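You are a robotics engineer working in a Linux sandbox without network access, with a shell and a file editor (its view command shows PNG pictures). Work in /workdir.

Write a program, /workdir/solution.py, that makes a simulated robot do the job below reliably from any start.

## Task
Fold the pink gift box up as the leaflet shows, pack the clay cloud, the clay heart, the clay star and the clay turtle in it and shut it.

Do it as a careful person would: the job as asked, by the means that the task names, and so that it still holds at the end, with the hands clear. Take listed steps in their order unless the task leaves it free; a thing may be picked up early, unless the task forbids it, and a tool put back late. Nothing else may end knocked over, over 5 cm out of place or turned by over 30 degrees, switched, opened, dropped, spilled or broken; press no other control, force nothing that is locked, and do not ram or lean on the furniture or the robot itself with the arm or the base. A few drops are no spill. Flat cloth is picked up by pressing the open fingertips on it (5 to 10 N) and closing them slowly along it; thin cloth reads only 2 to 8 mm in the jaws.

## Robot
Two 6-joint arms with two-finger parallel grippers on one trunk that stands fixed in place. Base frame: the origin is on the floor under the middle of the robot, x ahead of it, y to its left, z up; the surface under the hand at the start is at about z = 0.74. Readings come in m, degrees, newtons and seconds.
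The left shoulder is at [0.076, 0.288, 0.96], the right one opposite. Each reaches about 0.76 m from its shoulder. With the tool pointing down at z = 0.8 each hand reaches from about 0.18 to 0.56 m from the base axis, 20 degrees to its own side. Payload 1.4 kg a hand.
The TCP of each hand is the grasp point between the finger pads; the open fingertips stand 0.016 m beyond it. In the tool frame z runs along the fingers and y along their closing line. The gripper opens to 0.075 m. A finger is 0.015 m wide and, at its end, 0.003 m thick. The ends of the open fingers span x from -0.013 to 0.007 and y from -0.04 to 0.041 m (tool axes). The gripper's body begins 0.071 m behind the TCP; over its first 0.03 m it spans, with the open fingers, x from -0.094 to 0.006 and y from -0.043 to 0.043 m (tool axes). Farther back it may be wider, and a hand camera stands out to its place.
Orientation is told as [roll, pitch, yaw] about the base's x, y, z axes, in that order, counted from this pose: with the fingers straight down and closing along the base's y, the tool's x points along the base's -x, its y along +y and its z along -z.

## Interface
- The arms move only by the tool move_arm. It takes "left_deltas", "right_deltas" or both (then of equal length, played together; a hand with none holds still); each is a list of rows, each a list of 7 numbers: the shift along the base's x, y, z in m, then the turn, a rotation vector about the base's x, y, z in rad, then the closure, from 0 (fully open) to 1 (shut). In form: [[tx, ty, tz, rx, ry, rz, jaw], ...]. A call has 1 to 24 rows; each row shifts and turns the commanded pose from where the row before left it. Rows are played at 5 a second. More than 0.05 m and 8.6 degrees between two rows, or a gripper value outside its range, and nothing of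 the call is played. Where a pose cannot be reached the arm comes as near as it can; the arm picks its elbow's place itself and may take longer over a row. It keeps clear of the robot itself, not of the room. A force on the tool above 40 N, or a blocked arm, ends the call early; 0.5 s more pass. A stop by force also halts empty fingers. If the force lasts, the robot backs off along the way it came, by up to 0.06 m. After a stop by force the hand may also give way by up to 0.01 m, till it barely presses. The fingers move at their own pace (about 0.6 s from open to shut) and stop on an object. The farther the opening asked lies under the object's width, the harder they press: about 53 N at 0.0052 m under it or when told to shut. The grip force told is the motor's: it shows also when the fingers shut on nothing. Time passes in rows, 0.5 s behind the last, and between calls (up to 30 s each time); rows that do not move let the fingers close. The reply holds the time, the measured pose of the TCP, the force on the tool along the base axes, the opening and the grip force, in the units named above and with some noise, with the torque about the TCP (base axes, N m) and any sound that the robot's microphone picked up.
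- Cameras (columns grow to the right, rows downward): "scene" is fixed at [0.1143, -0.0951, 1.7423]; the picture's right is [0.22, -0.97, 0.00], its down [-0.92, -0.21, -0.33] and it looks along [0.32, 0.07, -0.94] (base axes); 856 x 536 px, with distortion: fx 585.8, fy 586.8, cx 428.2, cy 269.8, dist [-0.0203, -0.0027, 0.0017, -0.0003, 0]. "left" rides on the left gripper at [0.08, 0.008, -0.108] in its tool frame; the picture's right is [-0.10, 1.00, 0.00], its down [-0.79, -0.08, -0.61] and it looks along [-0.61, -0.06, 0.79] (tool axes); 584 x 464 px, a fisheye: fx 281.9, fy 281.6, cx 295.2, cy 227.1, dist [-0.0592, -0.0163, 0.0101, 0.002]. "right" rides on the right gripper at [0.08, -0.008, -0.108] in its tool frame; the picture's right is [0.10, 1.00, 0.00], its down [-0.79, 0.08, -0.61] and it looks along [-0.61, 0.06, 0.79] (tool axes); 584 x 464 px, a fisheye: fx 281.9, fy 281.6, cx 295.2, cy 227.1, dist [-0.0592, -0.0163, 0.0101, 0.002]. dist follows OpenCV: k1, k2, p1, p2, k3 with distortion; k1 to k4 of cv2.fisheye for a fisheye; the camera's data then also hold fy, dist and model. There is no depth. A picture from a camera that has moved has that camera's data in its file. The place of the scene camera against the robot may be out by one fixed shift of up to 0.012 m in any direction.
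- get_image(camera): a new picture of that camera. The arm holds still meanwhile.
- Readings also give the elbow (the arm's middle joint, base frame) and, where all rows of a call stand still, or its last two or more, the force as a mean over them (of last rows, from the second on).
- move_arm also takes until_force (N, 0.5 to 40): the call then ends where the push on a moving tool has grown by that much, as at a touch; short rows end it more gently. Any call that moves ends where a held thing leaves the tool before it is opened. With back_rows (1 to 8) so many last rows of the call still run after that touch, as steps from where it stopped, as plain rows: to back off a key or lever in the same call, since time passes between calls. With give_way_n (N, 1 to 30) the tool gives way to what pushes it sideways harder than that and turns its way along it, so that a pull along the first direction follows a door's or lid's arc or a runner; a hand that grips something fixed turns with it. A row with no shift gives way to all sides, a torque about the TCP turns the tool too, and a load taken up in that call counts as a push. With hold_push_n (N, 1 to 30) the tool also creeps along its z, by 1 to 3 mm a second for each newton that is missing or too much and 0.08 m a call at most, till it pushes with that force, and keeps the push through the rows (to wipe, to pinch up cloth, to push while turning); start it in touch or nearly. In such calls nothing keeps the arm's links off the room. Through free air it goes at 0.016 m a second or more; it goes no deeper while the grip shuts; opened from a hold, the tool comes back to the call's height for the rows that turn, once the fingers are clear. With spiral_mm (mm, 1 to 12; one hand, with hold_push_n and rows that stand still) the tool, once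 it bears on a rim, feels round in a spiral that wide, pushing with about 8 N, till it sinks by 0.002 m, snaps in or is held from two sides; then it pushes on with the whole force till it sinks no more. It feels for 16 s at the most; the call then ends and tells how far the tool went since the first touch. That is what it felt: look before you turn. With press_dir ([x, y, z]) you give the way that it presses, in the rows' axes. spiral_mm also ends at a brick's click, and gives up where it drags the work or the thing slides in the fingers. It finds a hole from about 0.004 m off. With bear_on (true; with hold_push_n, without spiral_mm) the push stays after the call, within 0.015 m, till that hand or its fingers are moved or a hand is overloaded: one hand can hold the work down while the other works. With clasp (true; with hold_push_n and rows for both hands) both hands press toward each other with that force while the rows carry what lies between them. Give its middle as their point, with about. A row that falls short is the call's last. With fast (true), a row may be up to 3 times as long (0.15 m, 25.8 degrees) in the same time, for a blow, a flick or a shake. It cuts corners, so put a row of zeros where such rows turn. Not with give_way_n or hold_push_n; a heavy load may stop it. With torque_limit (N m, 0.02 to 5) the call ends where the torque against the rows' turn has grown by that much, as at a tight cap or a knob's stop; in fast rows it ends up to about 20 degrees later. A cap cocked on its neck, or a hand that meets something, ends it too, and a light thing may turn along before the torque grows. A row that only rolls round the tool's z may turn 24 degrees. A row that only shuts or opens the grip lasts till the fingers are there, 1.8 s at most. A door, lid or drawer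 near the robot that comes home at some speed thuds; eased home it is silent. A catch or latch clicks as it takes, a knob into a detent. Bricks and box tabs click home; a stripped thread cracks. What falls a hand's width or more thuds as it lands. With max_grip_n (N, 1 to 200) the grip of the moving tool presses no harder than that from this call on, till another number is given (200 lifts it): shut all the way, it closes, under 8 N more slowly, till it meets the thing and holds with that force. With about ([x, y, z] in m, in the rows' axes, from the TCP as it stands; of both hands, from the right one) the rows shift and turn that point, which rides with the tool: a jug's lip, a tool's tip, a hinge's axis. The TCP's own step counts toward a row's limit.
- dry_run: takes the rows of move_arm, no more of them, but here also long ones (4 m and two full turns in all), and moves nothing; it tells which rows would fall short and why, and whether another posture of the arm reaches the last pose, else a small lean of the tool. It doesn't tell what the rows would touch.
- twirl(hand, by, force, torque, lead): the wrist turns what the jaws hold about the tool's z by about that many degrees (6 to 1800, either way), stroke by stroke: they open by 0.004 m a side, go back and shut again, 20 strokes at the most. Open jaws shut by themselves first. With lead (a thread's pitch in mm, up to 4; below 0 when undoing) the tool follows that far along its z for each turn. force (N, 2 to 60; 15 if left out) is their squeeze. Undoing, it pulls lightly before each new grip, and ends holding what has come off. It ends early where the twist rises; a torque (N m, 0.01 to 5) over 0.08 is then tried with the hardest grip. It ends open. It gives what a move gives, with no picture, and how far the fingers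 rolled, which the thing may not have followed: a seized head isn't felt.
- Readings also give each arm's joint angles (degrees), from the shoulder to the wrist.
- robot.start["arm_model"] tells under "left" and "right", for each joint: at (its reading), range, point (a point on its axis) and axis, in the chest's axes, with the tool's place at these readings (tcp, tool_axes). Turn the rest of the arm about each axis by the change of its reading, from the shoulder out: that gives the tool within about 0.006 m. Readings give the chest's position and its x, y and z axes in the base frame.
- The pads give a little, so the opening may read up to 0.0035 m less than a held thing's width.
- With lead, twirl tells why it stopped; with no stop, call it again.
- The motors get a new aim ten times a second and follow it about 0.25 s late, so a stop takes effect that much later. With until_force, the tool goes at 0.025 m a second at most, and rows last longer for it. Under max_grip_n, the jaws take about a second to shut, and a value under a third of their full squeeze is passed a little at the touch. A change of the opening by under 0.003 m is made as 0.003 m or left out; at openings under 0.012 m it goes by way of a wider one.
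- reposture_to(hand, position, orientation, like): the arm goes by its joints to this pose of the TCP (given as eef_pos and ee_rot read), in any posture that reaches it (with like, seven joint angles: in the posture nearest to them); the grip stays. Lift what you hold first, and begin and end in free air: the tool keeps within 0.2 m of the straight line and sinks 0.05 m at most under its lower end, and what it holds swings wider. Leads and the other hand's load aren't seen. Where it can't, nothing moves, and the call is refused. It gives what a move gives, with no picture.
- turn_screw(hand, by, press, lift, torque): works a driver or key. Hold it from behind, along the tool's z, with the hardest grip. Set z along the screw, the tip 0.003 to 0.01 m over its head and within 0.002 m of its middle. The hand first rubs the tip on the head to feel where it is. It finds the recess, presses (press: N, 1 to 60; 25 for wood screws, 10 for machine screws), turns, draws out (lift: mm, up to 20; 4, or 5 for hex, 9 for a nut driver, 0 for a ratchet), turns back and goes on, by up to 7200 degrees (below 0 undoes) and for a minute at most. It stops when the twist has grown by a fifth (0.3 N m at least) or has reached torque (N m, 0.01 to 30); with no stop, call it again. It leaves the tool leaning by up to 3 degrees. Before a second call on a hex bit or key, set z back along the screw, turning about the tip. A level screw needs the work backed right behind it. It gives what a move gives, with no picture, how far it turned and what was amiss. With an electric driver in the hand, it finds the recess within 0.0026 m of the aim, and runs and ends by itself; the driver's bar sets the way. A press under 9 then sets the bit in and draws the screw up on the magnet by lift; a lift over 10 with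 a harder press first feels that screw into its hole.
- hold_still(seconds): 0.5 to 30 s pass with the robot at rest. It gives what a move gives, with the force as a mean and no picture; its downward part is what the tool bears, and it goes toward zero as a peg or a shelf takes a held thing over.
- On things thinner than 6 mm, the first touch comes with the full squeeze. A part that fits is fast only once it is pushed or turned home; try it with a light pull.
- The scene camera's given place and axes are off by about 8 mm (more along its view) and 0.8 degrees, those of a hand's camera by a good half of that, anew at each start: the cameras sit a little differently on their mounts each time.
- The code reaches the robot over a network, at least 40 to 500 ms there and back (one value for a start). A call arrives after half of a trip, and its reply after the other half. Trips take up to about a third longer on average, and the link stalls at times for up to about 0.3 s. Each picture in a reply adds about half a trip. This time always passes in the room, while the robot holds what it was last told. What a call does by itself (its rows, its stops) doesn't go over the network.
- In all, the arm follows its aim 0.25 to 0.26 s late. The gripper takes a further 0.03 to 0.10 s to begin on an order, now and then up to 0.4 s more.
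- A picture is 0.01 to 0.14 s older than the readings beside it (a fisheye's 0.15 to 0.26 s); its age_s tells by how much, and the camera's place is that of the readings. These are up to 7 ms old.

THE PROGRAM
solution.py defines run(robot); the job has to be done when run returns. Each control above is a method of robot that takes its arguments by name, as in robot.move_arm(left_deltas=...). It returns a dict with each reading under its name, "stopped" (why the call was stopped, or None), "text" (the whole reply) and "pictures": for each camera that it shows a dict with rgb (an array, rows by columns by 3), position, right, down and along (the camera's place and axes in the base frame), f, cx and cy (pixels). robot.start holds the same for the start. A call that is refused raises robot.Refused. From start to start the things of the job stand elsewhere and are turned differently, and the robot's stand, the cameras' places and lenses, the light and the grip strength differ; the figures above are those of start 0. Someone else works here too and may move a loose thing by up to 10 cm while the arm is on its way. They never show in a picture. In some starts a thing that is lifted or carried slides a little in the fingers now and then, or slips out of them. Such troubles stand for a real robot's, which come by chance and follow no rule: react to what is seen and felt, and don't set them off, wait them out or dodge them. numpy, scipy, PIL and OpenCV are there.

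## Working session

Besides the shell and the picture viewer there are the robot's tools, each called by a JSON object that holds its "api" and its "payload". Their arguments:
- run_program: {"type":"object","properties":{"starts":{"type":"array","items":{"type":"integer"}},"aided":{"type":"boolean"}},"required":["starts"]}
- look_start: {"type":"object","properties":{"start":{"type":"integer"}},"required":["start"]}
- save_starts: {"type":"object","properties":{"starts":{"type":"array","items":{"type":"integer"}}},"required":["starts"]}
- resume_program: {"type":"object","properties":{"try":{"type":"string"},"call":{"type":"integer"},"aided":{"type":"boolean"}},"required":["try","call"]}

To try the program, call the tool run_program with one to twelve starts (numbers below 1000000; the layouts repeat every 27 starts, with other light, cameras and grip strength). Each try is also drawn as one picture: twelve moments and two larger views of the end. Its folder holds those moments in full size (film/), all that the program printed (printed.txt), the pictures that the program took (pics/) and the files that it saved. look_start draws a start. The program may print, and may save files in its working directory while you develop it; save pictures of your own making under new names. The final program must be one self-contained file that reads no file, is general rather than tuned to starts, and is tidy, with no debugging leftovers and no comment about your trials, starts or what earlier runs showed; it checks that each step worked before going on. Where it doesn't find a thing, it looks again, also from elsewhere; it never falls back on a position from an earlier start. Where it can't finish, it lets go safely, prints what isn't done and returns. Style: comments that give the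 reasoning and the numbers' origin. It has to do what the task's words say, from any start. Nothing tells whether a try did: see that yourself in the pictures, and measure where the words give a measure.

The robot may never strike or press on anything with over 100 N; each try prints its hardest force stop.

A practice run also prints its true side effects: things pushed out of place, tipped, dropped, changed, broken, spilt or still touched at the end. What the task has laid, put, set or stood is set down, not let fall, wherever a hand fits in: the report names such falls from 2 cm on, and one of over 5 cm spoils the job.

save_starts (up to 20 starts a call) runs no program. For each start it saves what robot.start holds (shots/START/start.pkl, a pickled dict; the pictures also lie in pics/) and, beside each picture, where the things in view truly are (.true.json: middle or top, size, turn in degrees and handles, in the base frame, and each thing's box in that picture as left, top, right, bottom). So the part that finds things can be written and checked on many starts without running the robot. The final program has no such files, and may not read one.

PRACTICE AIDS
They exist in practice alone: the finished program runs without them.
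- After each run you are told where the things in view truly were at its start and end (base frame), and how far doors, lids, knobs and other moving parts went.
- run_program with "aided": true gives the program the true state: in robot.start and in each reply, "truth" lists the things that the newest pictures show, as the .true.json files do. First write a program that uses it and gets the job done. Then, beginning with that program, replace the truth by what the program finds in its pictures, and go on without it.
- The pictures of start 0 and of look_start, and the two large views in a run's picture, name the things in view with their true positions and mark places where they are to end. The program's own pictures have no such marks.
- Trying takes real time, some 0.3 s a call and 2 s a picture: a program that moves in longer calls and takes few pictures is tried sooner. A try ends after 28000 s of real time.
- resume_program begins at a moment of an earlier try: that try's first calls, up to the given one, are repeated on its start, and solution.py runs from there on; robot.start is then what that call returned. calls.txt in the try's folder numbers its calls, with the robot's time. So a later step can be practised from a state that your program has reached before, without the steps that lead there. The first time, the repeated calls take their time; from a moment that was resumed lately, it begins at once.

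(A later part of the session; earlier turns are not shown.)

```bash
cd /workdir; sed -n 1,230p src/f_steps.py
```

```text
# ---------------------------------------------------------------------------
# The leaflet's steps
# ---------------------------------------------------------------------------
PROP = 58  # degrees by which the flat blank is tilted at first
SQUEEZE = 10.5  # N against its cut edge meanwhile
DWELL = 7  # s; a crease takes about this long to keep what it can of a fold


def ray(degrees):
    """In crease axes: the way that a panel points at this angle."""
    sin, cos = sincos(degrees)
    return np.array([cos, 0, sin])


class Stance:
    """Poses of a hand whose jaws open across a crease of the floor, in the card's axes."""

    def __init__(self, name, facing, lean, along=0.0):
        self.name, self.axes = name, PANELS[name].axes
        self.facing, self.lean, self.along = facing, lean, along

    def aim(self, place, rise, finger=0.0, force=(0, 0, 0), opening=None):
        """Puts a fingertip at a place in the crease's axes; the hand rises from it at this angle.

        finger: -1 for the outer finger, 1 for the inner one, 0 for the middle between them.
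        """
        sin, cos = sincos(self.lean)
        z = self.facing * LEFT * sin - ray(rise) * cos
        x = -self.facing * LEFT * cos - ray(rise) * sin
        y = np.cross(z, x)
        # A leaning finger touches with its corner on the camera's side.
        point = TIP + [0.006 * (self.lean > 0), finger * (opening or 0) / 2 * (y @ ray(rise + 90)), 0]
        tool = pose(np.column_stack([x, y, z]), place + self.along * LEFT) @ shift(-point)
        return Aim(tool, force, point, opening).within(self.axes)

    def at_edge(self, angle, force=(0, 0, 0), off=(0, 0, 0)):
        """The outer finger against a side's cut edge, with the blank tilted about the opposite side's crease."""
        place = 0.2045 * ray(angle) - 0.153 * AHEAD - CARD / 2 * ray(angle + 90)
        return self.aim(place + off, 80 + 0.3 * angle, -1, force, 0.025)

    def lifting(self, angle, squeeze):
        """Friction on the edge holds half of the squeeze; the far crease yields to 1.5 N there."""
        return self.at_edge(angle, np.interp(angle, [0, 13], [-3, 1.5]) * ray(angle + 90) - squeeze * ray(angle))


def propped(shape, name, angle):
    """The blank tilted up about a side's crease, while that side stays on the table."""
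    return shape.bent({name: angle}).at(hinge(PANELS[name].crease, PANELS[name].axis, -angle))


# Rolling the front over, step by step: the front's angle, that of rim and inner wall together, how far out on the
# inner wall the inner fingertip is (mm), how the hand rises from it, and the opening (mm; 0 puts the outer finger
# against the front). The front comes up till it meets the ears. Rim and inner wall have equally strong creases 7 mm
# apart; the rim's is to yield first, so the finger keeps near it and then slides down the inner wall, pulling at it.
CURL = [(32, 0, 20, 58, 22), (50, 0, 20, 63, 34), (65, 0, 22, 68, 40), (78, 4, 26, 70, 40), (88, 12, 30, 70, 44),
        (89, 32, 30, 68, 58), (89, 52, 28, 66, 68), (89, 70, 22, 64, 68), (88, 86, 19, 62, 64), (87, 102, 21, 62, 52),
        (87, 118, 25, 64, 0), (87, 134, 30, 70, 0)]


def curl(stance, front, turned, out, rise, opening):
    place = (0.051 * ray(front) + 0.007 * ray(front + min(0.85 * turned, 90)) + out / 1000 * ray(front + turned)
             - CARD / 2 * ray(front + turned + 90) + 0.003 * max(0, 1 - turned / 90) * AHEAD)
    touching = (CARD / 2 - place @ ray(front - 90)) / sincos(rise + 90 - front)[0]
    return stance.aim(place, rise, 1, opening=opening / 1000 or touching)


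def lid_at(shape, swing):
    """As the lid is pushed, the back wall goes first, till it meets the ears."""
    return shape.bent({"back": min(swing, 88), "lid": max(0, swing - 88)})


def fork(stance, shape, swing, push=0.0):
    """The outer finger on the lid and the inner one on the flap, so that the bend between them cannot get away.

    push is the force along the lid toward its crease; it bends the flap in and keeps the box on the table.
    """
    lid = inverse(stance.axes) @ lid_at(shape, swing).axes("lid")
    rise = np.interp(swing, [105, 160, 167, 176], [60, 112, 116, 84])
    place = apply(lid, np.array([0.155, 0, -CARD / 2])) - 0.032 * ray(min(swing, 180) if swing > rise else rise)
    opening = np.interp(swing, [100, 113, 167, 176], [0.07, 0.045, 0.043, 0.05])
    # Either crease takes 0.24 N m at most; the finger is 0.12 m from the lid's.
    force = np.interp(swing, [shape.angles["back"], 88, 100], [0, 1.4, 1.9])
    return stance.aim(place, rise, -1, force * lid[:3, 2] - push * lid[:3, 0], opening)


class Folder(Worker):
    def plan_first_side(self, name, held):
        shape, ways = self.shape(), []
        # The crease lags 9 degrees behind the finger, and the blank's weight takes 5 of those that it keeps.
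        keeps = max(shape.angles[held], kept(PROP - 9))
        high, low = propped(shape, held, PROP), propped(shape, held, keeps - 5)
        shapes = [shape, high, low, low, shape.bent({name: 55, held: keeps})]
        for arm, facing, lean, slant, twist in itertools.product(self.arms, (1, -1), (0, 15), (14, 26, 38), (0, 12, 24)):
            stance, grip = Stance(name, facing, lean), pinch(name, 0, 0.026, -facing * slant, -facing)
            loads = [stance.lifting(angle, SQUEEZE) for angle in (0, PROP)]
            taking = low.bent({name: max(twist, shape.angles[name])}).frames[name] @ grip
            taking = shift(apply(low.frames[name] @ grip, TIP) - apply(taking, TIP)) @ taking
            tools = [loads[0].tool, loads[1].tool, backed(taking, HOVER), taking, shapes[-1].frames[name] @ grip]
            ways.append(Way(arm, tools, shapes, [0.025, 0.025, 0.06, 0.06, 0.003], NAMES, twist / 200,
                            name=name, held=held, stance=stance, loads=loads + [Aim(taking)]))
        return self.choose(ways, self.presses([PANELS[held].crease[:2] + 0.014 * PANELS[held].outward[:2]], [propped(shape, held, 0)] + shapes[1:4], 14))

    def first_side(self):
        """Nothing stands up yet to be gripped, and no finger gets under the flat card.

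        So one hand holds a side down, and the other lifts the whole blank by the opposite cut edge, till that side's
        crease keeps it propped up. Then it pinches the raised side in the air.
        """
        pairs = [pair for pair in (SIDES, SIDES[::-1]) if self.card.angles[pair[0]] < self.card.angles[pair[1]] + 6]
        _, way, helper, *_ = self.best_of(lambda pair: self.plan_first_side(*pair), pairs)
        arm, low = way.arm, way.shapes[2]
        flat = self.card.angles[way.held] < 14
        self.park(*self.arms)
        if flat:
            self.hover(arm, way.stance.at_edge(0, off=(0.02, 0, 0.025)).tool, 0.025)
        self.press(helper)
        # If the finger slips, the edge has mostly kept a little height, and the next lift gets under it.
        if flat and not any(self.prop_up(way, helper.arm) for _ in range(3)):
            raise Trouble("the blank slips off the finger")
        self.believe(self.card.bent({way.held: way.shapes[4].angles[way.held]}))
        self.travel(arm, self.card.frame @ way.tools[2], OPEN, card=low.at(self.card.frame @ low.frame))
        self.move({arm: self.on_card(way.tools[3])})
        self.clamp(arm)
        self.lift_off(helper.arm)
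        self.move({arm: self.on_card(Aim(way.tools[4], -2 * UP))})
        self.fold_side(arm, way.name, 55)

    def prop_up(self, way, helper):
        """One lift by the cut edge; tells whether the finger has kept it to the top."""
        def edge(*where, **more):
            return self.on_card(way.stance.at_edge(*where, **more))

        arm, hold, rest = way.arm, helper.aim, way.shapes[2].angles[way.held]
        lifts = [self.on_card(way.stance.lifting(angle, SQUEEZE)) for angle in np.linspace(0, PROP, 9)]
        self.move({arm: edge(0, off=(0.016, 0, 0.015))})
        # The fingertip has to meet the edge at its very foot, so it stays pressed on the table till it is there.
        self.move({arm: [edge(0, (0, 0, -down), (0.008, 0, 0)) for down in (0, 6)]}, step=0.005)
        self.move({arm: edge(0, (-SQUEEZE, 0, -6)), helper: hold.pushing(hold.force - 0.3 * lifts[0].force * [1, 1, 0])},
                  step=0.004, rest=1)
        for part, angle in ((lifts[:4], 3 / 8 * PROP), (lifts[4:], PROP)):
            self.move({arm: part}, step=0.006)
            if norm(apply(arm.tool, arm.point) - apply(arm.aim.tool, arm.point)) > 0.03:
                self.move({arm: [edge(angle, off=(0, 0, 0.015)), edge(angle, off=(0.03, 0, 0.015))], helper: hold})
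                return False
        self.wait(DWELL)
        self.move({arm: [edge(PROP - 14, -4 * ray(PROP - 14)), edge(rest + 8), edge(rest + 8, off=(0.02, 0, 0.012))],
                   helper: hold})
        return True

    def fold_side(self, arm, name, now):
        """Folds a pinched side far over, so that it rests upright; the table bears the floor."""
        self.believe(self.card.bent({name: now}))
        grip = inverse(self.card.frames[name]) @ arm.aim.tool
        self.holder = Way(arm, np.eye(4), [self.shape()], wall=name, grip=grip)
        self.park(self.other(arm))
        top, deepest, rest = 141, 152, 90
        shapes = [self.shape().bent({name: angle}) for angle in (now, rest, 115, top)]
        way = Way(arm, [shape.frames[name] @ grip for shape in shapes], shapes, touches=NAMES, wall=name, grip=grip)
        self.bring(self.choose([way], slides=self.slides([way])))

        def aims(first, last, down):
            return [Aim(self.card.bent({name: angle}).frames[name] @ grip, -down * UP, opening=0)
                    for angle in np.linspace(first, last, 9)[1:]]

        self.move({arm: aims(now, top, 3)})
        # The hand's body can go no lower, but a side that leans out lifts its ears into the rim's way. So the jaws
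        # open a little, and the upper fingertip presses the side on, till its free edge lies on the lower finger.
        corners = apply(inverse(PANELS[name].axes) @ grip, TIP + np.outer([-0.009, 0.006], AHEAD))
        out, axes = corners[:, 0].min(), self.card.frame @ PANELS[name].axes
        opening = CARD + (0.051 - out) * sincos(deepest - top)[0]
        lower = out * (ray(deepest) - ray(top)) + (opening - CARD) / 2 * ray(top + 90)
        self.loosely(arm, Aim(shift(axes[:3, :3] @ lower) @ arm.aim.tool, axes[:3, :3] @ (24 * ray(deepest + 104)),
                              opening=opening), step=0.003, rest=2)
        self.wait(DWELL)
        back = aims(top, rest, 1)
        self.loosely(arm, back[0], step=0.004, rest=2)
        self.move({arm: back[1:] + aims(rest, rest, 0)[:1]}, step=0.016)
        self.check_grip(arm)
        self.believe(self.card.bent({name: rest}), 0.008)

    def pinch_ways(self, name, grips, paths, costs=None, twisted=False):
        """Each grip on a panel with each path of shapes. If twisted, the hand comes turned as for the second shape."""
        ways = []
        for shapes, cost in zip(paths, costs or [0] * len(paths)):
            frames = np.array([shape.frames[name] for shape in shapes])
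            result = {fold: angle for fold, angle in shapes[-1].angles.items() if angle != self.card.angles[fold]}
            for grip in grips:
                tools = frames @ grip
                if twisted:
                    tools[0] = shift(apply(tools[0], TIP) - apply(tools[1], TIP)) @ tools[1]
                tools = [backed(tools[0], HOVER), *tools, backed(tools[-1], HOVER)]
                openings = [AROUND] * 2 + [0.003] * (len(shapes) - 1) + [0.03]
                ways += [Way(arm, tools, [shapes[0], *shapes, shapes[-1]], openings, [name], cost, name=name, grip=grip,
                             twisted=twisted, tilted=shapes[0].frame[2, 2] < 0.999, result=result) for arm in self.arms]
        return ways

    def follow(self, way, shapes, **options):
        """Leads the pinched panel through these shapes; the holding hand keeps the floor on the table."""
        fine = [a.toward(b, share) for a, b in zip(shapes, shapes[1:]) for share in (0.25, 0.5, 0.75, 1)]
        self.move({way.arm: [self.on_card(shape.frames[way.name] @ way.grip) for shape in fine],
                   self.holder.arm: [self.holding(shape) for shape in fine]}, **options)
        self.check_grip(way.arm)

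    def note_hold(self):
        """A look may have shifted the card as believed; the holding hand is not to drag it after."""
        self.holder.actual = inverse(self.card.frames[self.holder.wall]) @ self.holder.arm.aim.tool

    def holding(self, shape):
        down = 3 * (shape.frame[2, 2] > 0.999)
        return self.on_card(Aim(shape.frames[self.holder.wall] @ self.holder.actual, -down * UP))

    def pinch_first(self, way):
        """Takes a panel between the fingers; gives the shapes that it is to go through from there."""
        arm, shape = way.arm, self.shape()
        self.move({self.holder.arm: self.holder.arm.aim.pushing(-3 * UP)})
        self.hover(arm, way.tools[0], OPEN if way.tilted else AROUND)
        self.note_hold()
        # A panel that lies on the table is got at by tilting the card with the holding hand.
        if way.tilted:
            self.move({self.holder.arm: [self.holding(shape.toward(way.shapes[0], share)) for share in (0.25, 0.5, 0.75, 1)]})
        self.move({arm: [self.on_card(tool) for tool in way.tools[:2]]})
        self.settle(arm, 0.003)
        self.clamp(arm, self.on_card(way.tools[1 + way.twisted]))
        return way.shapes[1 + way.twisted:-1]

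    def plan_crease(self, ways, walls, slides=None):
        return self.choose(ways, self.wall_grips(walls, ways[0].shapes if ways[0].tilted else None),
                           slides or self.any_slides())
```

```bash
cd /workdir; sed -n 230,440p src/f_steps.py
```

```text
                           slides or self.any_slides())

    def crease(self, plan, strained=()):
        """Pinches a panel, leads it through its path, dwells at the last but one shape and lets it go at the last."""
        way = plan.way
        self.bring(plan)
        shapes = self.pinch_first(way)
        self.follow(way, shapes[:-1], step=0.016)
        self.wait(DWELL)
        self.follow(way, shapes[-2:], step=0.022)
        self.open_and_leave(way.arm)
        self.believe(self.card.bent(way.result), 0.005, strained)
        self.look(way.arm)

    def second_side(self, name):
        """The second side has kept enough of a fold for a finger to get under it, just above the table."""
        shape, axes, ways = self.shape(), PANELS[name].axes, []
        edge = 0.051 * ray(shape.angles[name])
        for pitch in (35, 45, 55):
            depth = np.clip((edge[2] - 0.005) / sincos(pitch)[0], 0.014, 0.025)
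            tips = edge - depth * ray(pitch) + (AROUND / 2 - 0.002) * ray(pitch + 90)
            grips = [pinch(name, 0, 0.051 - depth, slant, np.sign(slant)) for slant in (-38, -28, -18, 18, 28, 38)]
            path = [shape, shape.bent({name: pitch}), shape.bent({name: 55})]
            for way in self.pinch_ways(name, grips, [path], [10 * (0.025 - depth)], twisted=True):
                under = shift(apply(axes, tips) - apply(way.tools[1], TIP)) @ way.tools[1]
                way.tools = np.array([shift(0.025 * axes[:3, 0]) @ backed(under, 0.035), under, *way.tools[2:]])
                ways.append(way)
        plan = self.plan_crease(ways, [SIDES[name == SIDES[0]]])
        way = plan.way
        self.bring(plan)
        self.follow(way, self.pinch_first(way))
        self.move({way.arm: way.arm.aim.pushing(-3 * UP)})
        self.let_go()
        self.fold_side(way.arm, name, 55)

    def side(self, name):
        if self.card.angles[name] > 35:
            grips = [way for way in self.wall_grips([name]) if abs(way.grip[2, 3]) < 1]
            way = max(grips, key=lambda way: self.margins(way, self.card.frame[None])[0])
            self.take(way)
            self.fold_side(way.arm, name, self.card.angles[name])
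        else:
            self.second_side(name)

    def ears(self, names):
        """Step 3: folds whichever of these ears is the easiest to get at."""
        shape, slides = self.shape(), self.any_slides()

        def plan(name):
            # The back wall jams on ears that stand out; the front is rolled over them with more force.
            now, top = shape.angles[name], 152 if "back" in name else 142
            outer = np.sign(PANELS[name].axis[1] * -PANELS[name].crease[1])  # which way the ear's top edge lies
            grips = [pinch(name, 0, 0.04, outer * slant, outer * flip)
                     for slant, flip in ((90, 1), (102, 1), (114, 1), (78, 1), (66, 1), (62, -1), (50, -1))]
            twists = (0, 15, 28)
            paths = [[shape.bent({name: angle}) for angle in (now, now + twist, 90, top, kept(top))] for twist in twists]
            ways = self.pinch_ways(name, grips, paths, [twist / 200 for twist in twists], twisted=True)
            return self.plan_crease(ways, [side for side in SIDES if side != PANELS[name].parent], slides)

        self.crease(self.best_of(plan, names))

    def raise_front(self):
        """Step 4. The hand on a side lifts the blank's front end, so that the other can pinch the front by a corner."""
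        shape = self.shape()
        shapes = [shape.bent({"front": angle}).at(hinge(np.array([0.33, 0, 0]), LEFT, pitch))
                  for angle, pitch in ((shape.angles["front"], 9), (30, 5), (55, 0), (78, 0), (kept(72), 0))]
        grips = [pinch("front", 0.054 * s, 0.032, slant * s, flip)
                 for s in (1, -1) for slant in (30, 38, 46, 54) for flip in (1, -1)]
        ways = self.pinch_ways("front", grips, [shapes])
        for way in ways:
            way.touches = ["front", "rim", "inner"]
        self.crease(self.plan_crease(ways, SIDES))

    def front(self):
        """Step 5: rim and inner wall roll over the ears, and the tabs click."""
        shape, ways = self.shape(), []
        up = shape.bent({"front": 85})
        over = shape.bent({"front": 88, "rim": 90, "inner": 90})
        for arm, facing, lean, along in itertools.product(self.arms, (1, -1), (0, 14, 26), (-0.02, 0, 0.02)):
            stance = Stance("front", facing, lean, along)
            aims = [curl(stance, *CURL[0]).within(shift(-0.04 * AHEAD)), *(curl(stance, *CURL[n]) for n in (4, 8, -1)),
                    stance.aim(0.004 * UP, 90, opening=0.009)]
            ways.append(Way(arm, [aim.tool for aim in aims], [shape, up, up, over, over],
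                            [aim.opening for aim in aims], NAMES, abs(along) + lean / 400, stance=stance))
        plan = self.choose(ways, self.presses(list(itertools.product((0.02, 0.04), (-0.025, 0.025))), [shape], 20), self.any_slides())
        way, helper, arm, stance = plan.way, plan.helper, plan.way.arm, plan.way.stance
        self.bring(plan)
        self.let_go()
        self.park(arm)
        self.press(helper)
        self.hover(arm, way.tools[0], way.openings[0])
        force, self.heard = np.zeros(3), ""
        self.believe(self.card.bent({"front": kept(85)}))
        for step in CURL:
            force = self.steer(arm, self.on_card(curl(stance, *step)), force)
        self.lock(arm, stance)

    def lock(self, arm, stance):
        """Squeezes the rolled wall together and presses its tabs into their slots."""
        def wall(inward, height, down=0, opening=0):
            return self.on_card(stance.aim(np.array([-inward, 0, height]), 90, 0, -down * UP, opening))

        # The tabs have to ride over the floor, and friction locks them unless the finger is at the inner wall's foot.
        self.loosely(arm, [self.on_card(stance.aim(np.array([-0.026, 0, 0.005]), 90, 1, -down * UP, 0.029))
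                           for down in (9, 0)], step=0.005)
        arm.wanted_opening = 0
        self.loosely(arm, arm.aim, rest=5, max_grip_n=40)
        self.loosely(arm, wall(0.0035, 0.005), step=0.005, rest=2)
        # The soft arm has gone to where the wall really is.
        felt = (arm.tool - arm.aim.tool)[:3, 3] @ self.card.frame[:3, 0]
        self.believe(self.card.at(self.card.frame @ shift(felt * AHEAD)))
        # Sliding down with a light grip, the pads draw the tabs into the slots; without that the wall springs back.
        loose = arm.opening + 0.003
        for _ in range(3):
            self.loosely(arm, wall(0.0035, 0.005, 0, loose), rest=2)
            self.loosely(arm, wall(0.0035, 0.017, 0, loose), rest=1)
            self.loosely(arm, wall(0.0035, 0.017), rest=6, max_grip_n=13)
            self.loosely(arm, [wall(0.0035, 0.003, down) for down in (24, 24, 5)], step=0.005)
            if "click" in self.heard:
                break
        self.loosely(arm, wall(0.0035, 0.004, 0, 0.02), rest=3)
        self.believe(self.card.bent({"front": 90, "rim": 90, "inner": 90}), doubt=4)
        # The rim still slopes up to its inner crease; that ridge is pressed level.
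        for inward in (0.0055, 0.008, 0.003):
            self.move({arm: wall(inward, 0.068, opening=arm.wanted_opening)})
            self.jaws(arm, 0)
            self.settle(arm)
            self.move({arm: [wall(inward, 0.052, down) for down in (0, 8, 15, 22)]}, step=0.005, rest=2)
            self.lift_off(arm)
            if "click" in self.heard:
                break
        else:
            raise Trouble("the tabs have not clicked")
        self.locked = True
        self.lift_off(self.other(arm))
        self.believe(self.card.bent({name: 89 for name in FOLDS if name.endswith(("side", "front ear"))}))

    def back(self):
        """Step 6. The hand on the front wall tilts the tray, so that the other can pinch the lid's far end."""
        shape = self.shape()
        flat = shape.angles["back"] + shape.angles["lid"] < 15
        start = shape.at(hinge(np.array([-0.083, 0, 0]), -LEFT, 15)) if flat else shape
        shapes = [start, shape.bent({"back": 26}), shape.bent({"back": 60}), shape.bent({"back": 90}),
                  shape.bent({"back": kept(88)})]
        grips = [pinch("flap", along, 0.012, slant, flip) for along in (-0.03, 0.03)
                 for slant in (-75, -55, -35, -15, 15, 35, 55, 75) for flip in (1, -1)]
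        ways = self.pinch_ways("flap", grips, [shapes])
        for way in ways:
            way.touches = ["flap", "lid"]
        self.crease(self.plan_crease(ways, ["front"]))

    def lid_flap(self, name, top):
        """Step 7. The pinch also leads the springy lid, so that the wrist can reach the whole way."""
        shape, now, back = self.shape(), self.card.angles[name], self.card.angles["back"]
        if name == "flap":
            grips = [pinch(name, along, 0.024, slant, flip) for along in (-0.03, 0, 0.03)
                     for slant in (-45, -30, -15, 0, 15, 30, 45) for flip in (1, -1)]
        else:
            end = PANELS[name].axis[0]  # along the crease, which way the lid's end lies
            grips = [pinch(name, -end * along, 0.026, -end * slant, flip)
                     for along, slant in ((0.04, 85), (0.04, 70), (0.04, 55), (0.03, 35), (0, 0)) for flip in (1, -1)]
        paths, costs = [], []
        # A lid that is led far down stays down.
        for first, last in itertools.product((-12, 0, 18, 36), repeat=2):
            steps = [(now, 0), (now + 8, 0), (now + 20, first), (85, (first + last) / 2), (top, last), (kept(top), 0)]
            paths.append([shape.bent({name: angle, "back": back + more}) for angle, more in steps])
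            costs.append(sum(max(more / 800, -more / 120) for more in (first, last)))
        self.crease(self.plan_crease(self.pinch_ways(name, grips, paths, costs, twisted=True), ["front"]), ["back", "lid"])

    def shut(self):
        """Step 8. One hand holds the front wall till the lid is well past upright; the other does the rest alone."""
        shape = self.shape()
        first = shape.angles["back"] + shape.angles["lid"]
        swings = [first - 8, first, 70, 95, 115, 140, 165, 178]
        shapes = [lid_at(shape, max(swing, first)) for swing in swings]
        ways = []
        for arm, facing, lean, along in itertools.product(self.arms, (1, -1), (0, 12, 24, 36), (-0.02, 0.02)):
            stance = Stance("back", facing, lean, along)
            aims = [fork(stance, shape, swing) for swing in swings]
            ways.append(Way(arm, [aim.tool for aim in aims], shapes, [aim.opening for aim in aims], NAMES,
                            lean / 300, stance=stance))
        plan = self.choose(ways, self.wall_grips(["front"], shapes[:5]), self.any_slides())
        arm, stance = plan.way.arm, plan.way.stance
        self.bring(plan)

        def lead(swings, pushes):
            return [self.on_card(fork(stance, shape, swing, push)) for swing, push in zip(swings, pushes)]

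        self.move({self.holder.arm: self.holder.arm.aim.pushing(-3 * UP)})
        self.hover(arm, backed(plan.way.tools[0], 0.02), 0.07)
        swings = np.linspace(first - 8, 115, 12)
        self.move({arm: lead(swings, np.interp(swings, [105, 115], [0, 3]))})
        self.believe(lid_at(shape, 115).at(self.card.frame))
        holder = self.holder.arm
        self.let_go()
        self.park(holder)
        swings = np.linspace(120, 158, 6)
        self.move({arm: lead(swings, np.interp(swings, [120, 158], [3, 2]))}, step=0.008)
        self.move({arm: lead([162, 165, 168], [2.5] * 3)}, step=0.004)
        self.move({arm: lead([172, 176, 179], [1, 0, 0])}, step=0.005)
        self.move({arm: arm.aim.pushing(-14 * UP)}, rest=2)
        self.wait(DWELL)
        self.lift_off(arm)
        self.believe(lid_at(shape, 178).at(self.card.frame))
        self.look(arm)
```

```bash
cd /workdir; cat src/g_job.py
```

```text
# ---------------------------------------------------------------------------
# The figures, and the job as a whole
# ---------------------------------------------------------------------------
FIGURES = ("cloud", "heart", "star", "turtle")
YAWS = np.arange(0, 360, 15)
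LOAD = [(0, 0, 0.004, 0.015)]  # a figure between the fingers, as a ball
# How far a hand may lean to get at a far figure, and how far short of its middle it may take it.
REACHES = [(lean, 0) for lean in (0, 12, 24, 33, 41, 48, 55)] + [(48, 0.006), (55, 0.006), (55, 0.012)]
FIGURE_GRIP = 12
WALLS = np.array([0.07, 0.072])  # half the room inside the box


def grasps(places, yaws, lean):
    """Poses that have the middle of the pads at a figure's flanks, and the fingers' lowest corner on the table."""
    sin, cos = sincos(yaws)
    behind = np.interp(lean, [0, 54], [0.011, -0.002]) * np.column_stack([cos, sin, 0 * sin])
    # From 50 degrees on the camera would lie lower than the fingertips.
    corners = (places - behind) * [1, 1, 0] + (TABLE + np.interp(lean, [49, 55], [0, 0.007])) * UP
    return upright(corners, yaws, lean) @ shift([-0.006, 0, 0])


def raised(tool, height):
    """A hand that leans far is near the end of its reach, so it also draws back as it rises."""
    level = tool[..., :3, 2] * [1, 1, 0]
    return shift(height * (UP - level * np.interp(norm(level), [0.45, 0.7], [0, 0.7])[..., None])) @ tool


class Packer(Folder):
    def best_pose(self, arm, name, tools, opening, costs):
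        """Of these poses at the table, the best one, and its score."""
        margins = np.min([self.margin(arm, raised(tools, height)) for height in (0.01, 0.07)]
                         + [(arm.spare(tools) + 2) / 15], 0)
        hand, figures, best = hand_balls(opening), self.figure_balls(name), (-np.inf, None)
        other = self.other(arm)
        parked = other.balls(other.solve(parking(other))[0])
        for index in np.argsort(np.where(margins > 0, costs - margins, np.inf))[:200]:
            if margins[index] <= 0 or margins[index] - costs[index] <= best[0]:
                break
            balls = arm.balls(arm.solve(tools[index])[0], hand)
            margin = min(margins[index], apart(balls, figures) / 0.008 + 0.5, apart(balls, parked) / 0.04 - 1.5,
                         (self.from_room(balls[:, :3]) - balls[:, 3]).min() / 0.02,
                         self.card.clearance(balls[balls[:, 2] - balls[:, 3] > TABLE + 0.012]) / 0.009)
            if margin > 0 and margin - costs[index] > best[0]:
                best = margin - costs[index], tools[index]
        return best

    def plan_carry(self, name, spots, costs, arms):
        """A hand, a grasp, and where it sets the figure down; it leans alike both times, so the figure lands flat."""
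        figure, plans = self.figures[name], []
        awkward = np.array([figure.awkwardness(yaw) for yaw in YAWS])
        places, yaws = np.repeat(spots, len(YAWS[::2]), 0), np.tile(YAWS[::2], len(spots))
        for arm, (lean, short) in itertools.product(arms, REACHES):
            turns = np.abs((YAWS - np.degrees(np.arctan2(*-arm.tool[1::-1, 0])) + 180) % 360 - 180) / 900
            tools = grasps(figure.place - short * unit(figure.place - arm.chain.foot - figure.place[2] * UP), YAWS, lean)
            first, grasp = self.best_pose(arm, name, tools, 0.07,
                                          awkward + turns + self.fickle * self.chance.random(len(YAWS)))
            if grasp is not None:
                second, down = self.best_pose(arm, name, grasps(places, yaws, lean), 0.048,
                                              np.repeat(costs, len(YAWS[::2])))
                if down is not None:
                    plans.append((first + second - lean / 50 - short / 0.01, arm, grasp, down))
        if not plans:
            raise Trouble(f"no way to carry the {name}")
        return max(plans, key=lambda plan: plan[0])[1:]

    def carry(self, name, targets):
        """Takes a figure to the best of the spots that targets() gives with their costs."""
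        def over(tool):
            """The camera is to see the figure from above, also when the hand leans."""
            return raised(tool, np.interp(tool[2, 2], [-1, -0.6], [0.05, 0.095]))

        arm, grasp, down = self.plan_carry(name, *targets(), self.arms)
        self.park(self.other(arm))
        for _ in range(4):
            self.travel(arm, over(grasp), 0.07)
            self.figures[name].spread = 0.05
            if name not in self.look(arm, strict=False):
                raise Trouble(f"the {name} is not where it was seen")
            arm, grasp, down = self.plan_carry(name, *targets(), [arm])
            if norm(gap(over(grasp), arm.tool) * [1, 1, 1, 0.03, 0.03, 0.03]) < 0.03:
                break
        self.move({arm: Aim(raised(grasp, 0.022))}, rest=1)
        self.settle(arm, 0.002)
        self.touch_down(arm, grasp)
        self.taken.add(name)
        try:
            self.jaws(arm, 0, max_grip_n=FIGURE_GRIP)
            self.wait(0.7)
            self.check_figure(arm, name)
            self.move({arm: Aim(raised(grasp, 0.03))})
            self.check_figure(arm, name)
            inside = self.in_box(down[:3, 3])
            self.travel(arm, raised(down, 0.07 if inside else 0.03), load=LOAD)
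            self.check_figure(arm, name)
            self.settle(arm, 0.003)
            self.touch_down(arm, shift(CARD * inside * UP) @ down)
            self.jaws(arm, min(OPEN, arm.opening + 0.014))
        finally:
            self.taken.discard(name)
            self.figures[name].place[:2], self.figures[name].spread = apply(arm.tool, TIP)[:2], 0.05
        self.move({arm: [Aim(raised(down, 0.025)), Aim(over(down))]})
        self.look(arm, strict=False)

    def touch_down(self, arm, tool):
        """The figures are domes, and are held only at their very foot; so the fingertips feel for the table."""
        self.move({arm: [Aim(raised(tool, 0.008)), Aim(tool), Aim(tool, -3 * UP)]}, step=0.008, rest=2)
        self.move({arm: Aim(shift(min(0, arm.tool[2, 3] - tool[2, 3]) * UP) @ tool)})

    @staticmethod
    def check_figure(arm, name):
        if not 0.012 < arm.opening < 0.06:
            raise Trouble(f"the {name} is not in the {arm.name} hand")

    def in_box(self, place):
        return self.locked and (np.abs(apply(inverse(self.card.frame), place)[:2]) < WALLS).all()

    def put_aside(self, name):
        """The card needs the whole middle of the table. A hand takes the figure as far to the left as it can."""
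        def targets():
            spots = np.array(list(itertools.product(np.arange(0.24, 0.5, 0.025), np.arange(
                self.left_end, self.figures[name].place[1] + 0.03, -0.025), [TABLE + FIGURE_HEIGHT / 2]))).reshape(-1, 3)
            others = cdist(spots, self.figure_balls(name)[:, :3]).min(1, initial=1)
            card = np.array([self.card.clearance(np.array([[*spot, 0]])) for spot in spots])
            spots = spots[(others > 0.07) & (card > 0.045) & (self.from_room(spots) > 0.055)]
            if not len(spots):
                raise Trouble(f"no free place for the {name}")
            # Short of the left end, any place will do from which the left hand can take it on.
            onward = 4 * np.maximum(0, norm((spots - self.left.chain.foot)[:, :2]) - 0.42)
            there = spots[:, 1] > self.aside + 0.02
            return spots, np.where(there, 3 * (self.left_end - spots[:, 1]), 0.65 + onward) + spots[:, 0]

        self.carry(name, targets)

    def pack(self, name):
        shape = self.shape()
        corners = np.array([(x, y, FIGURE_HEIGHT / 2) for x in (-0.028, 0.03) for y in (-0.031, 0.031)])
        if not any(self.in_box(figure.place) for figure in self.figures.values()):
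            arm = self.arms[int(self.figures[name].place[1] < 0)]
            ways = [Way(arm, upright(np.array([[0, -0.03, 0.01], [0, 0.03, 0.01], [0, 0, 0.09]]), yaw, lean), [shape] * 3,
                        0.045, ["floor"]) for yaw in range(0, 360, 30) for lean in (0, 12)]
            self.bring(self.choose(ways, slides=self.any_slides()))
        self.let_go()

        def targets():
            spots = np.array([corner + [x, y, 0] for corner in corners for x in (-0.007, 0, 0.007) for y in (-0.007, 0, 0.007)])
            spots = apply(self.card.frame, spots)
            others = cdist(spots, self.figure_balls(name)[:, :3]).min(1, initial=1)
            # The corners far from the hand are filled first, and well out, so that room is left for the rest.
            costs = 2 * (spots - self.card.frame[:3, 3]) @ unit(self.figures[name].place - self.card.frame[:3, 3]) \
                - 12 * norm((spots - self.card.frame[:3, 3])[:, :2]) + 40 * np.maximum(0, 0.055 - others)
            return spots[others > 0.04], costs[others > 0.04]

        self.carry(name, targets)


class Job(Packer):
    def __init__(self, robot):
        super().__init__(robot)
        self.left_end = None  # as far to the left as the table is known to go

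    def views(self, arm):
        """Poses from which a hand sees the table from several sides, and then whatever stands at its back."""
        s = arm.side
        return [upright([0.4, 0.12 * s, 0.93], 0, 20), upright([0.38, 0.13 * s, 0.85], -65 * s, 20),
                upright([0.4, 0.08 * s, 0.86], 0, 35, 90 * s), upright([0.4, 0.05 * s, 0.86], -20 * s, 0),
                upright([0.42, 0.08 * s, 0.98], 12 * s, 52), upright([0.42, 0.3 * s, 0.98], -8 * s, 52)]

    def survey(self):
        """Finds blank, figures and leaflet. The blank's known cut also shows how the arms' readings err."""
        self.park(*self.arms)
        pictures = [self.picture(None)]
        for arm in self.arms:
            for tool in self.views(arm):
                self.travel(arm, tool, OPEN)
                pictures.append(self.picture(arm))
            self.park(arm)
            self.mount_camera(arm, [picture for picture in pictures if picture.arm is arm])
        self.find_blank(pictures[:2] + pictures[7:] + pictures[2:7])
        for picture in pictures:
            self.spot_figures(picture)
        self.bounds(self.find_leaflet(pictures))

    def bounds(self, printed):
        """Room and table go at least as far to the left as the things on it, and the leaflet's print."""
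        seen = [figure.place[1] + 0.06 for figure in self.figures.values()]
        room = max(*seen, *printed[:, 1], self.card.rims()[:, 1].max() + 0.03)
        self.wall, self.left_end = max(self.wall, room), min(0.41, room - 0.06)
        self.aside = min(0.27, self.left_end - 0.09)

    def look_round(self):
        """After trouble: the card from the scene's camera and from both hands, and the figures anew."""
        self.park(*self.arms)
        for figure in self.figures.values():
            figure.spread = 0.05
        self.look(None, strict=False, far=0.24, turned=177)
        for arm in self.arms:
            for lean, yaw in ((25, -45), (10, -20), (20, 0)):
                place = np.clip(self.card.frame[:3, 3] + [-0.03, 0.09 * arm.side, 0.2], [0.3, -0.25, 0], [0.46, 0.2, 1])
                with contextlib.suppress(Trouble):
                    self.travel(arm, upright(place, yaw * arm.side, lean), OPEN)
                    self.look(arm, far=0.24, turned=177)
                    break
            self.park(arm)

    def withdraw(self):
        """Takes the load off both hands, lowers the card or a figure to what is under it, and lets everything go."""
        holder, self.holder = self.holder, None
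        for arm in sorted(self.arms, key=lambda arm: bool(holder) and arm is holder.arm):
            with contextlib.suppress(Trouble):
                self.move({arm: Aim(arm.tool, opening=arm.wanted_opening)})
                if holder and arm is holder.arm:
                    self.move({arm: Aim(self.card.frames[holder.wall] @ holder.grip)})
                elif arm.wanted_opening == 0 and arm.opening > 0.016:
                    self.move({arm: Aim(shift((TABLE - apply(arm.tool, TIP)[2]) * UP) @ arm.tool)}, until_force=8)
            with contextlib.suppress(Trouble):
                if apply(arm.tool, TIP)[2] < TABLE + 0.07 or self.card and self.card.clearance(arm.balls()) < 0.012:
                    self.open_and_leave(arm)
                arm.rebase()

    def next_step(self):
        """What the card and the figures call for next, in the leaflet's order: its name, the deed, and its creases."""
        if self.card is None:
            return "finding the things", self.survey, []
        angles = self.card.angles
        if not self.taken and len(self.figures) < len(FIGURES):
            return "finding the figures", self.look_round, []
        if max(angles.values()) < 10:
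            for name in sorted(self.figures, key=lambda name: -self.figures[name].place[1]):
                if self.figures[name].place[1] < self.aside:
                    return f"putting the {name} aside", lambda: self.put_aside(name), []
        if not self.locked:
            low, high = sorted(SIDES, key=angles.get)
            if angles[high] < 45:
                return "raising the first side", self.first_side, SIDES
            if angles[low] < 68:
                name = low if angles[high] >= 68 else high
                return f"raising the {name}", lambda: self.side(name), SIDES
            ears = [name for name in FOLDS if name.endswith("ear") and angles[name] < (77 if "back" in name else 66)]
            if ears:
                return f"folding {len(ears)} ears", lambda: self.ears(ears), ears
            if angles["front"] < 20:
                return "raising the front", self.raise_front, ["front"]
            return "rolling the front over", self.front, ["front", "rim", "inner"]
        if not self.taken:
            if angles["back"] < 30:
                return "raising the back", self.back, ["back"]
            for name, least, top in (("left wing", 72, 143), ("right wing", 72, 143), ("flap", 76, 152)):
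                if angles[name] < least:
                    return f"bending the {name}", lambda: self.lid_flap(name, top), [name]
            for name in sorted(self.figures, key=lambda name: self.figures[name].place[1]):
                if not self.in_box(self.figures[name].place):
                    return f"packing the {name}", lambda: self.pack(name), []
            self.taken = set(FIGURES)
        if angles["back"] + angles["lid"] < 172:
            return "shutting the lid", self.shut, ["back", "lid"]
        return None

    def work(self):
        """Does the job; gives the step that could not be done, if any."""
        tries = collections.Counter()
        while step := self.next_step():
            name, deed, creases = step
            if tries[name] == 5:
                return name
            self.fickle = 0.12 * tries[name]
            tries[name] += 1
            try:
                deed()
            except Trouble as trouble:
                print(f"Trouble in {name}: {trouble}")
                self.withdraw()
                if self.card:
                    self.believe(self.card, 0.02, creases, 30)
                    with contextlib.suppress(Trouble):
                        self.look_round()
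        return None


def run(robot):
    job = Job(robot)
    undone = job.work()
    job.withdraw()
    with contextlib.suppress(Trouble):
        job.park(*job.arms)
    print(f"Not done: {undone}, and what follows it." if undone else "The box is folded, packed and shut.")
```

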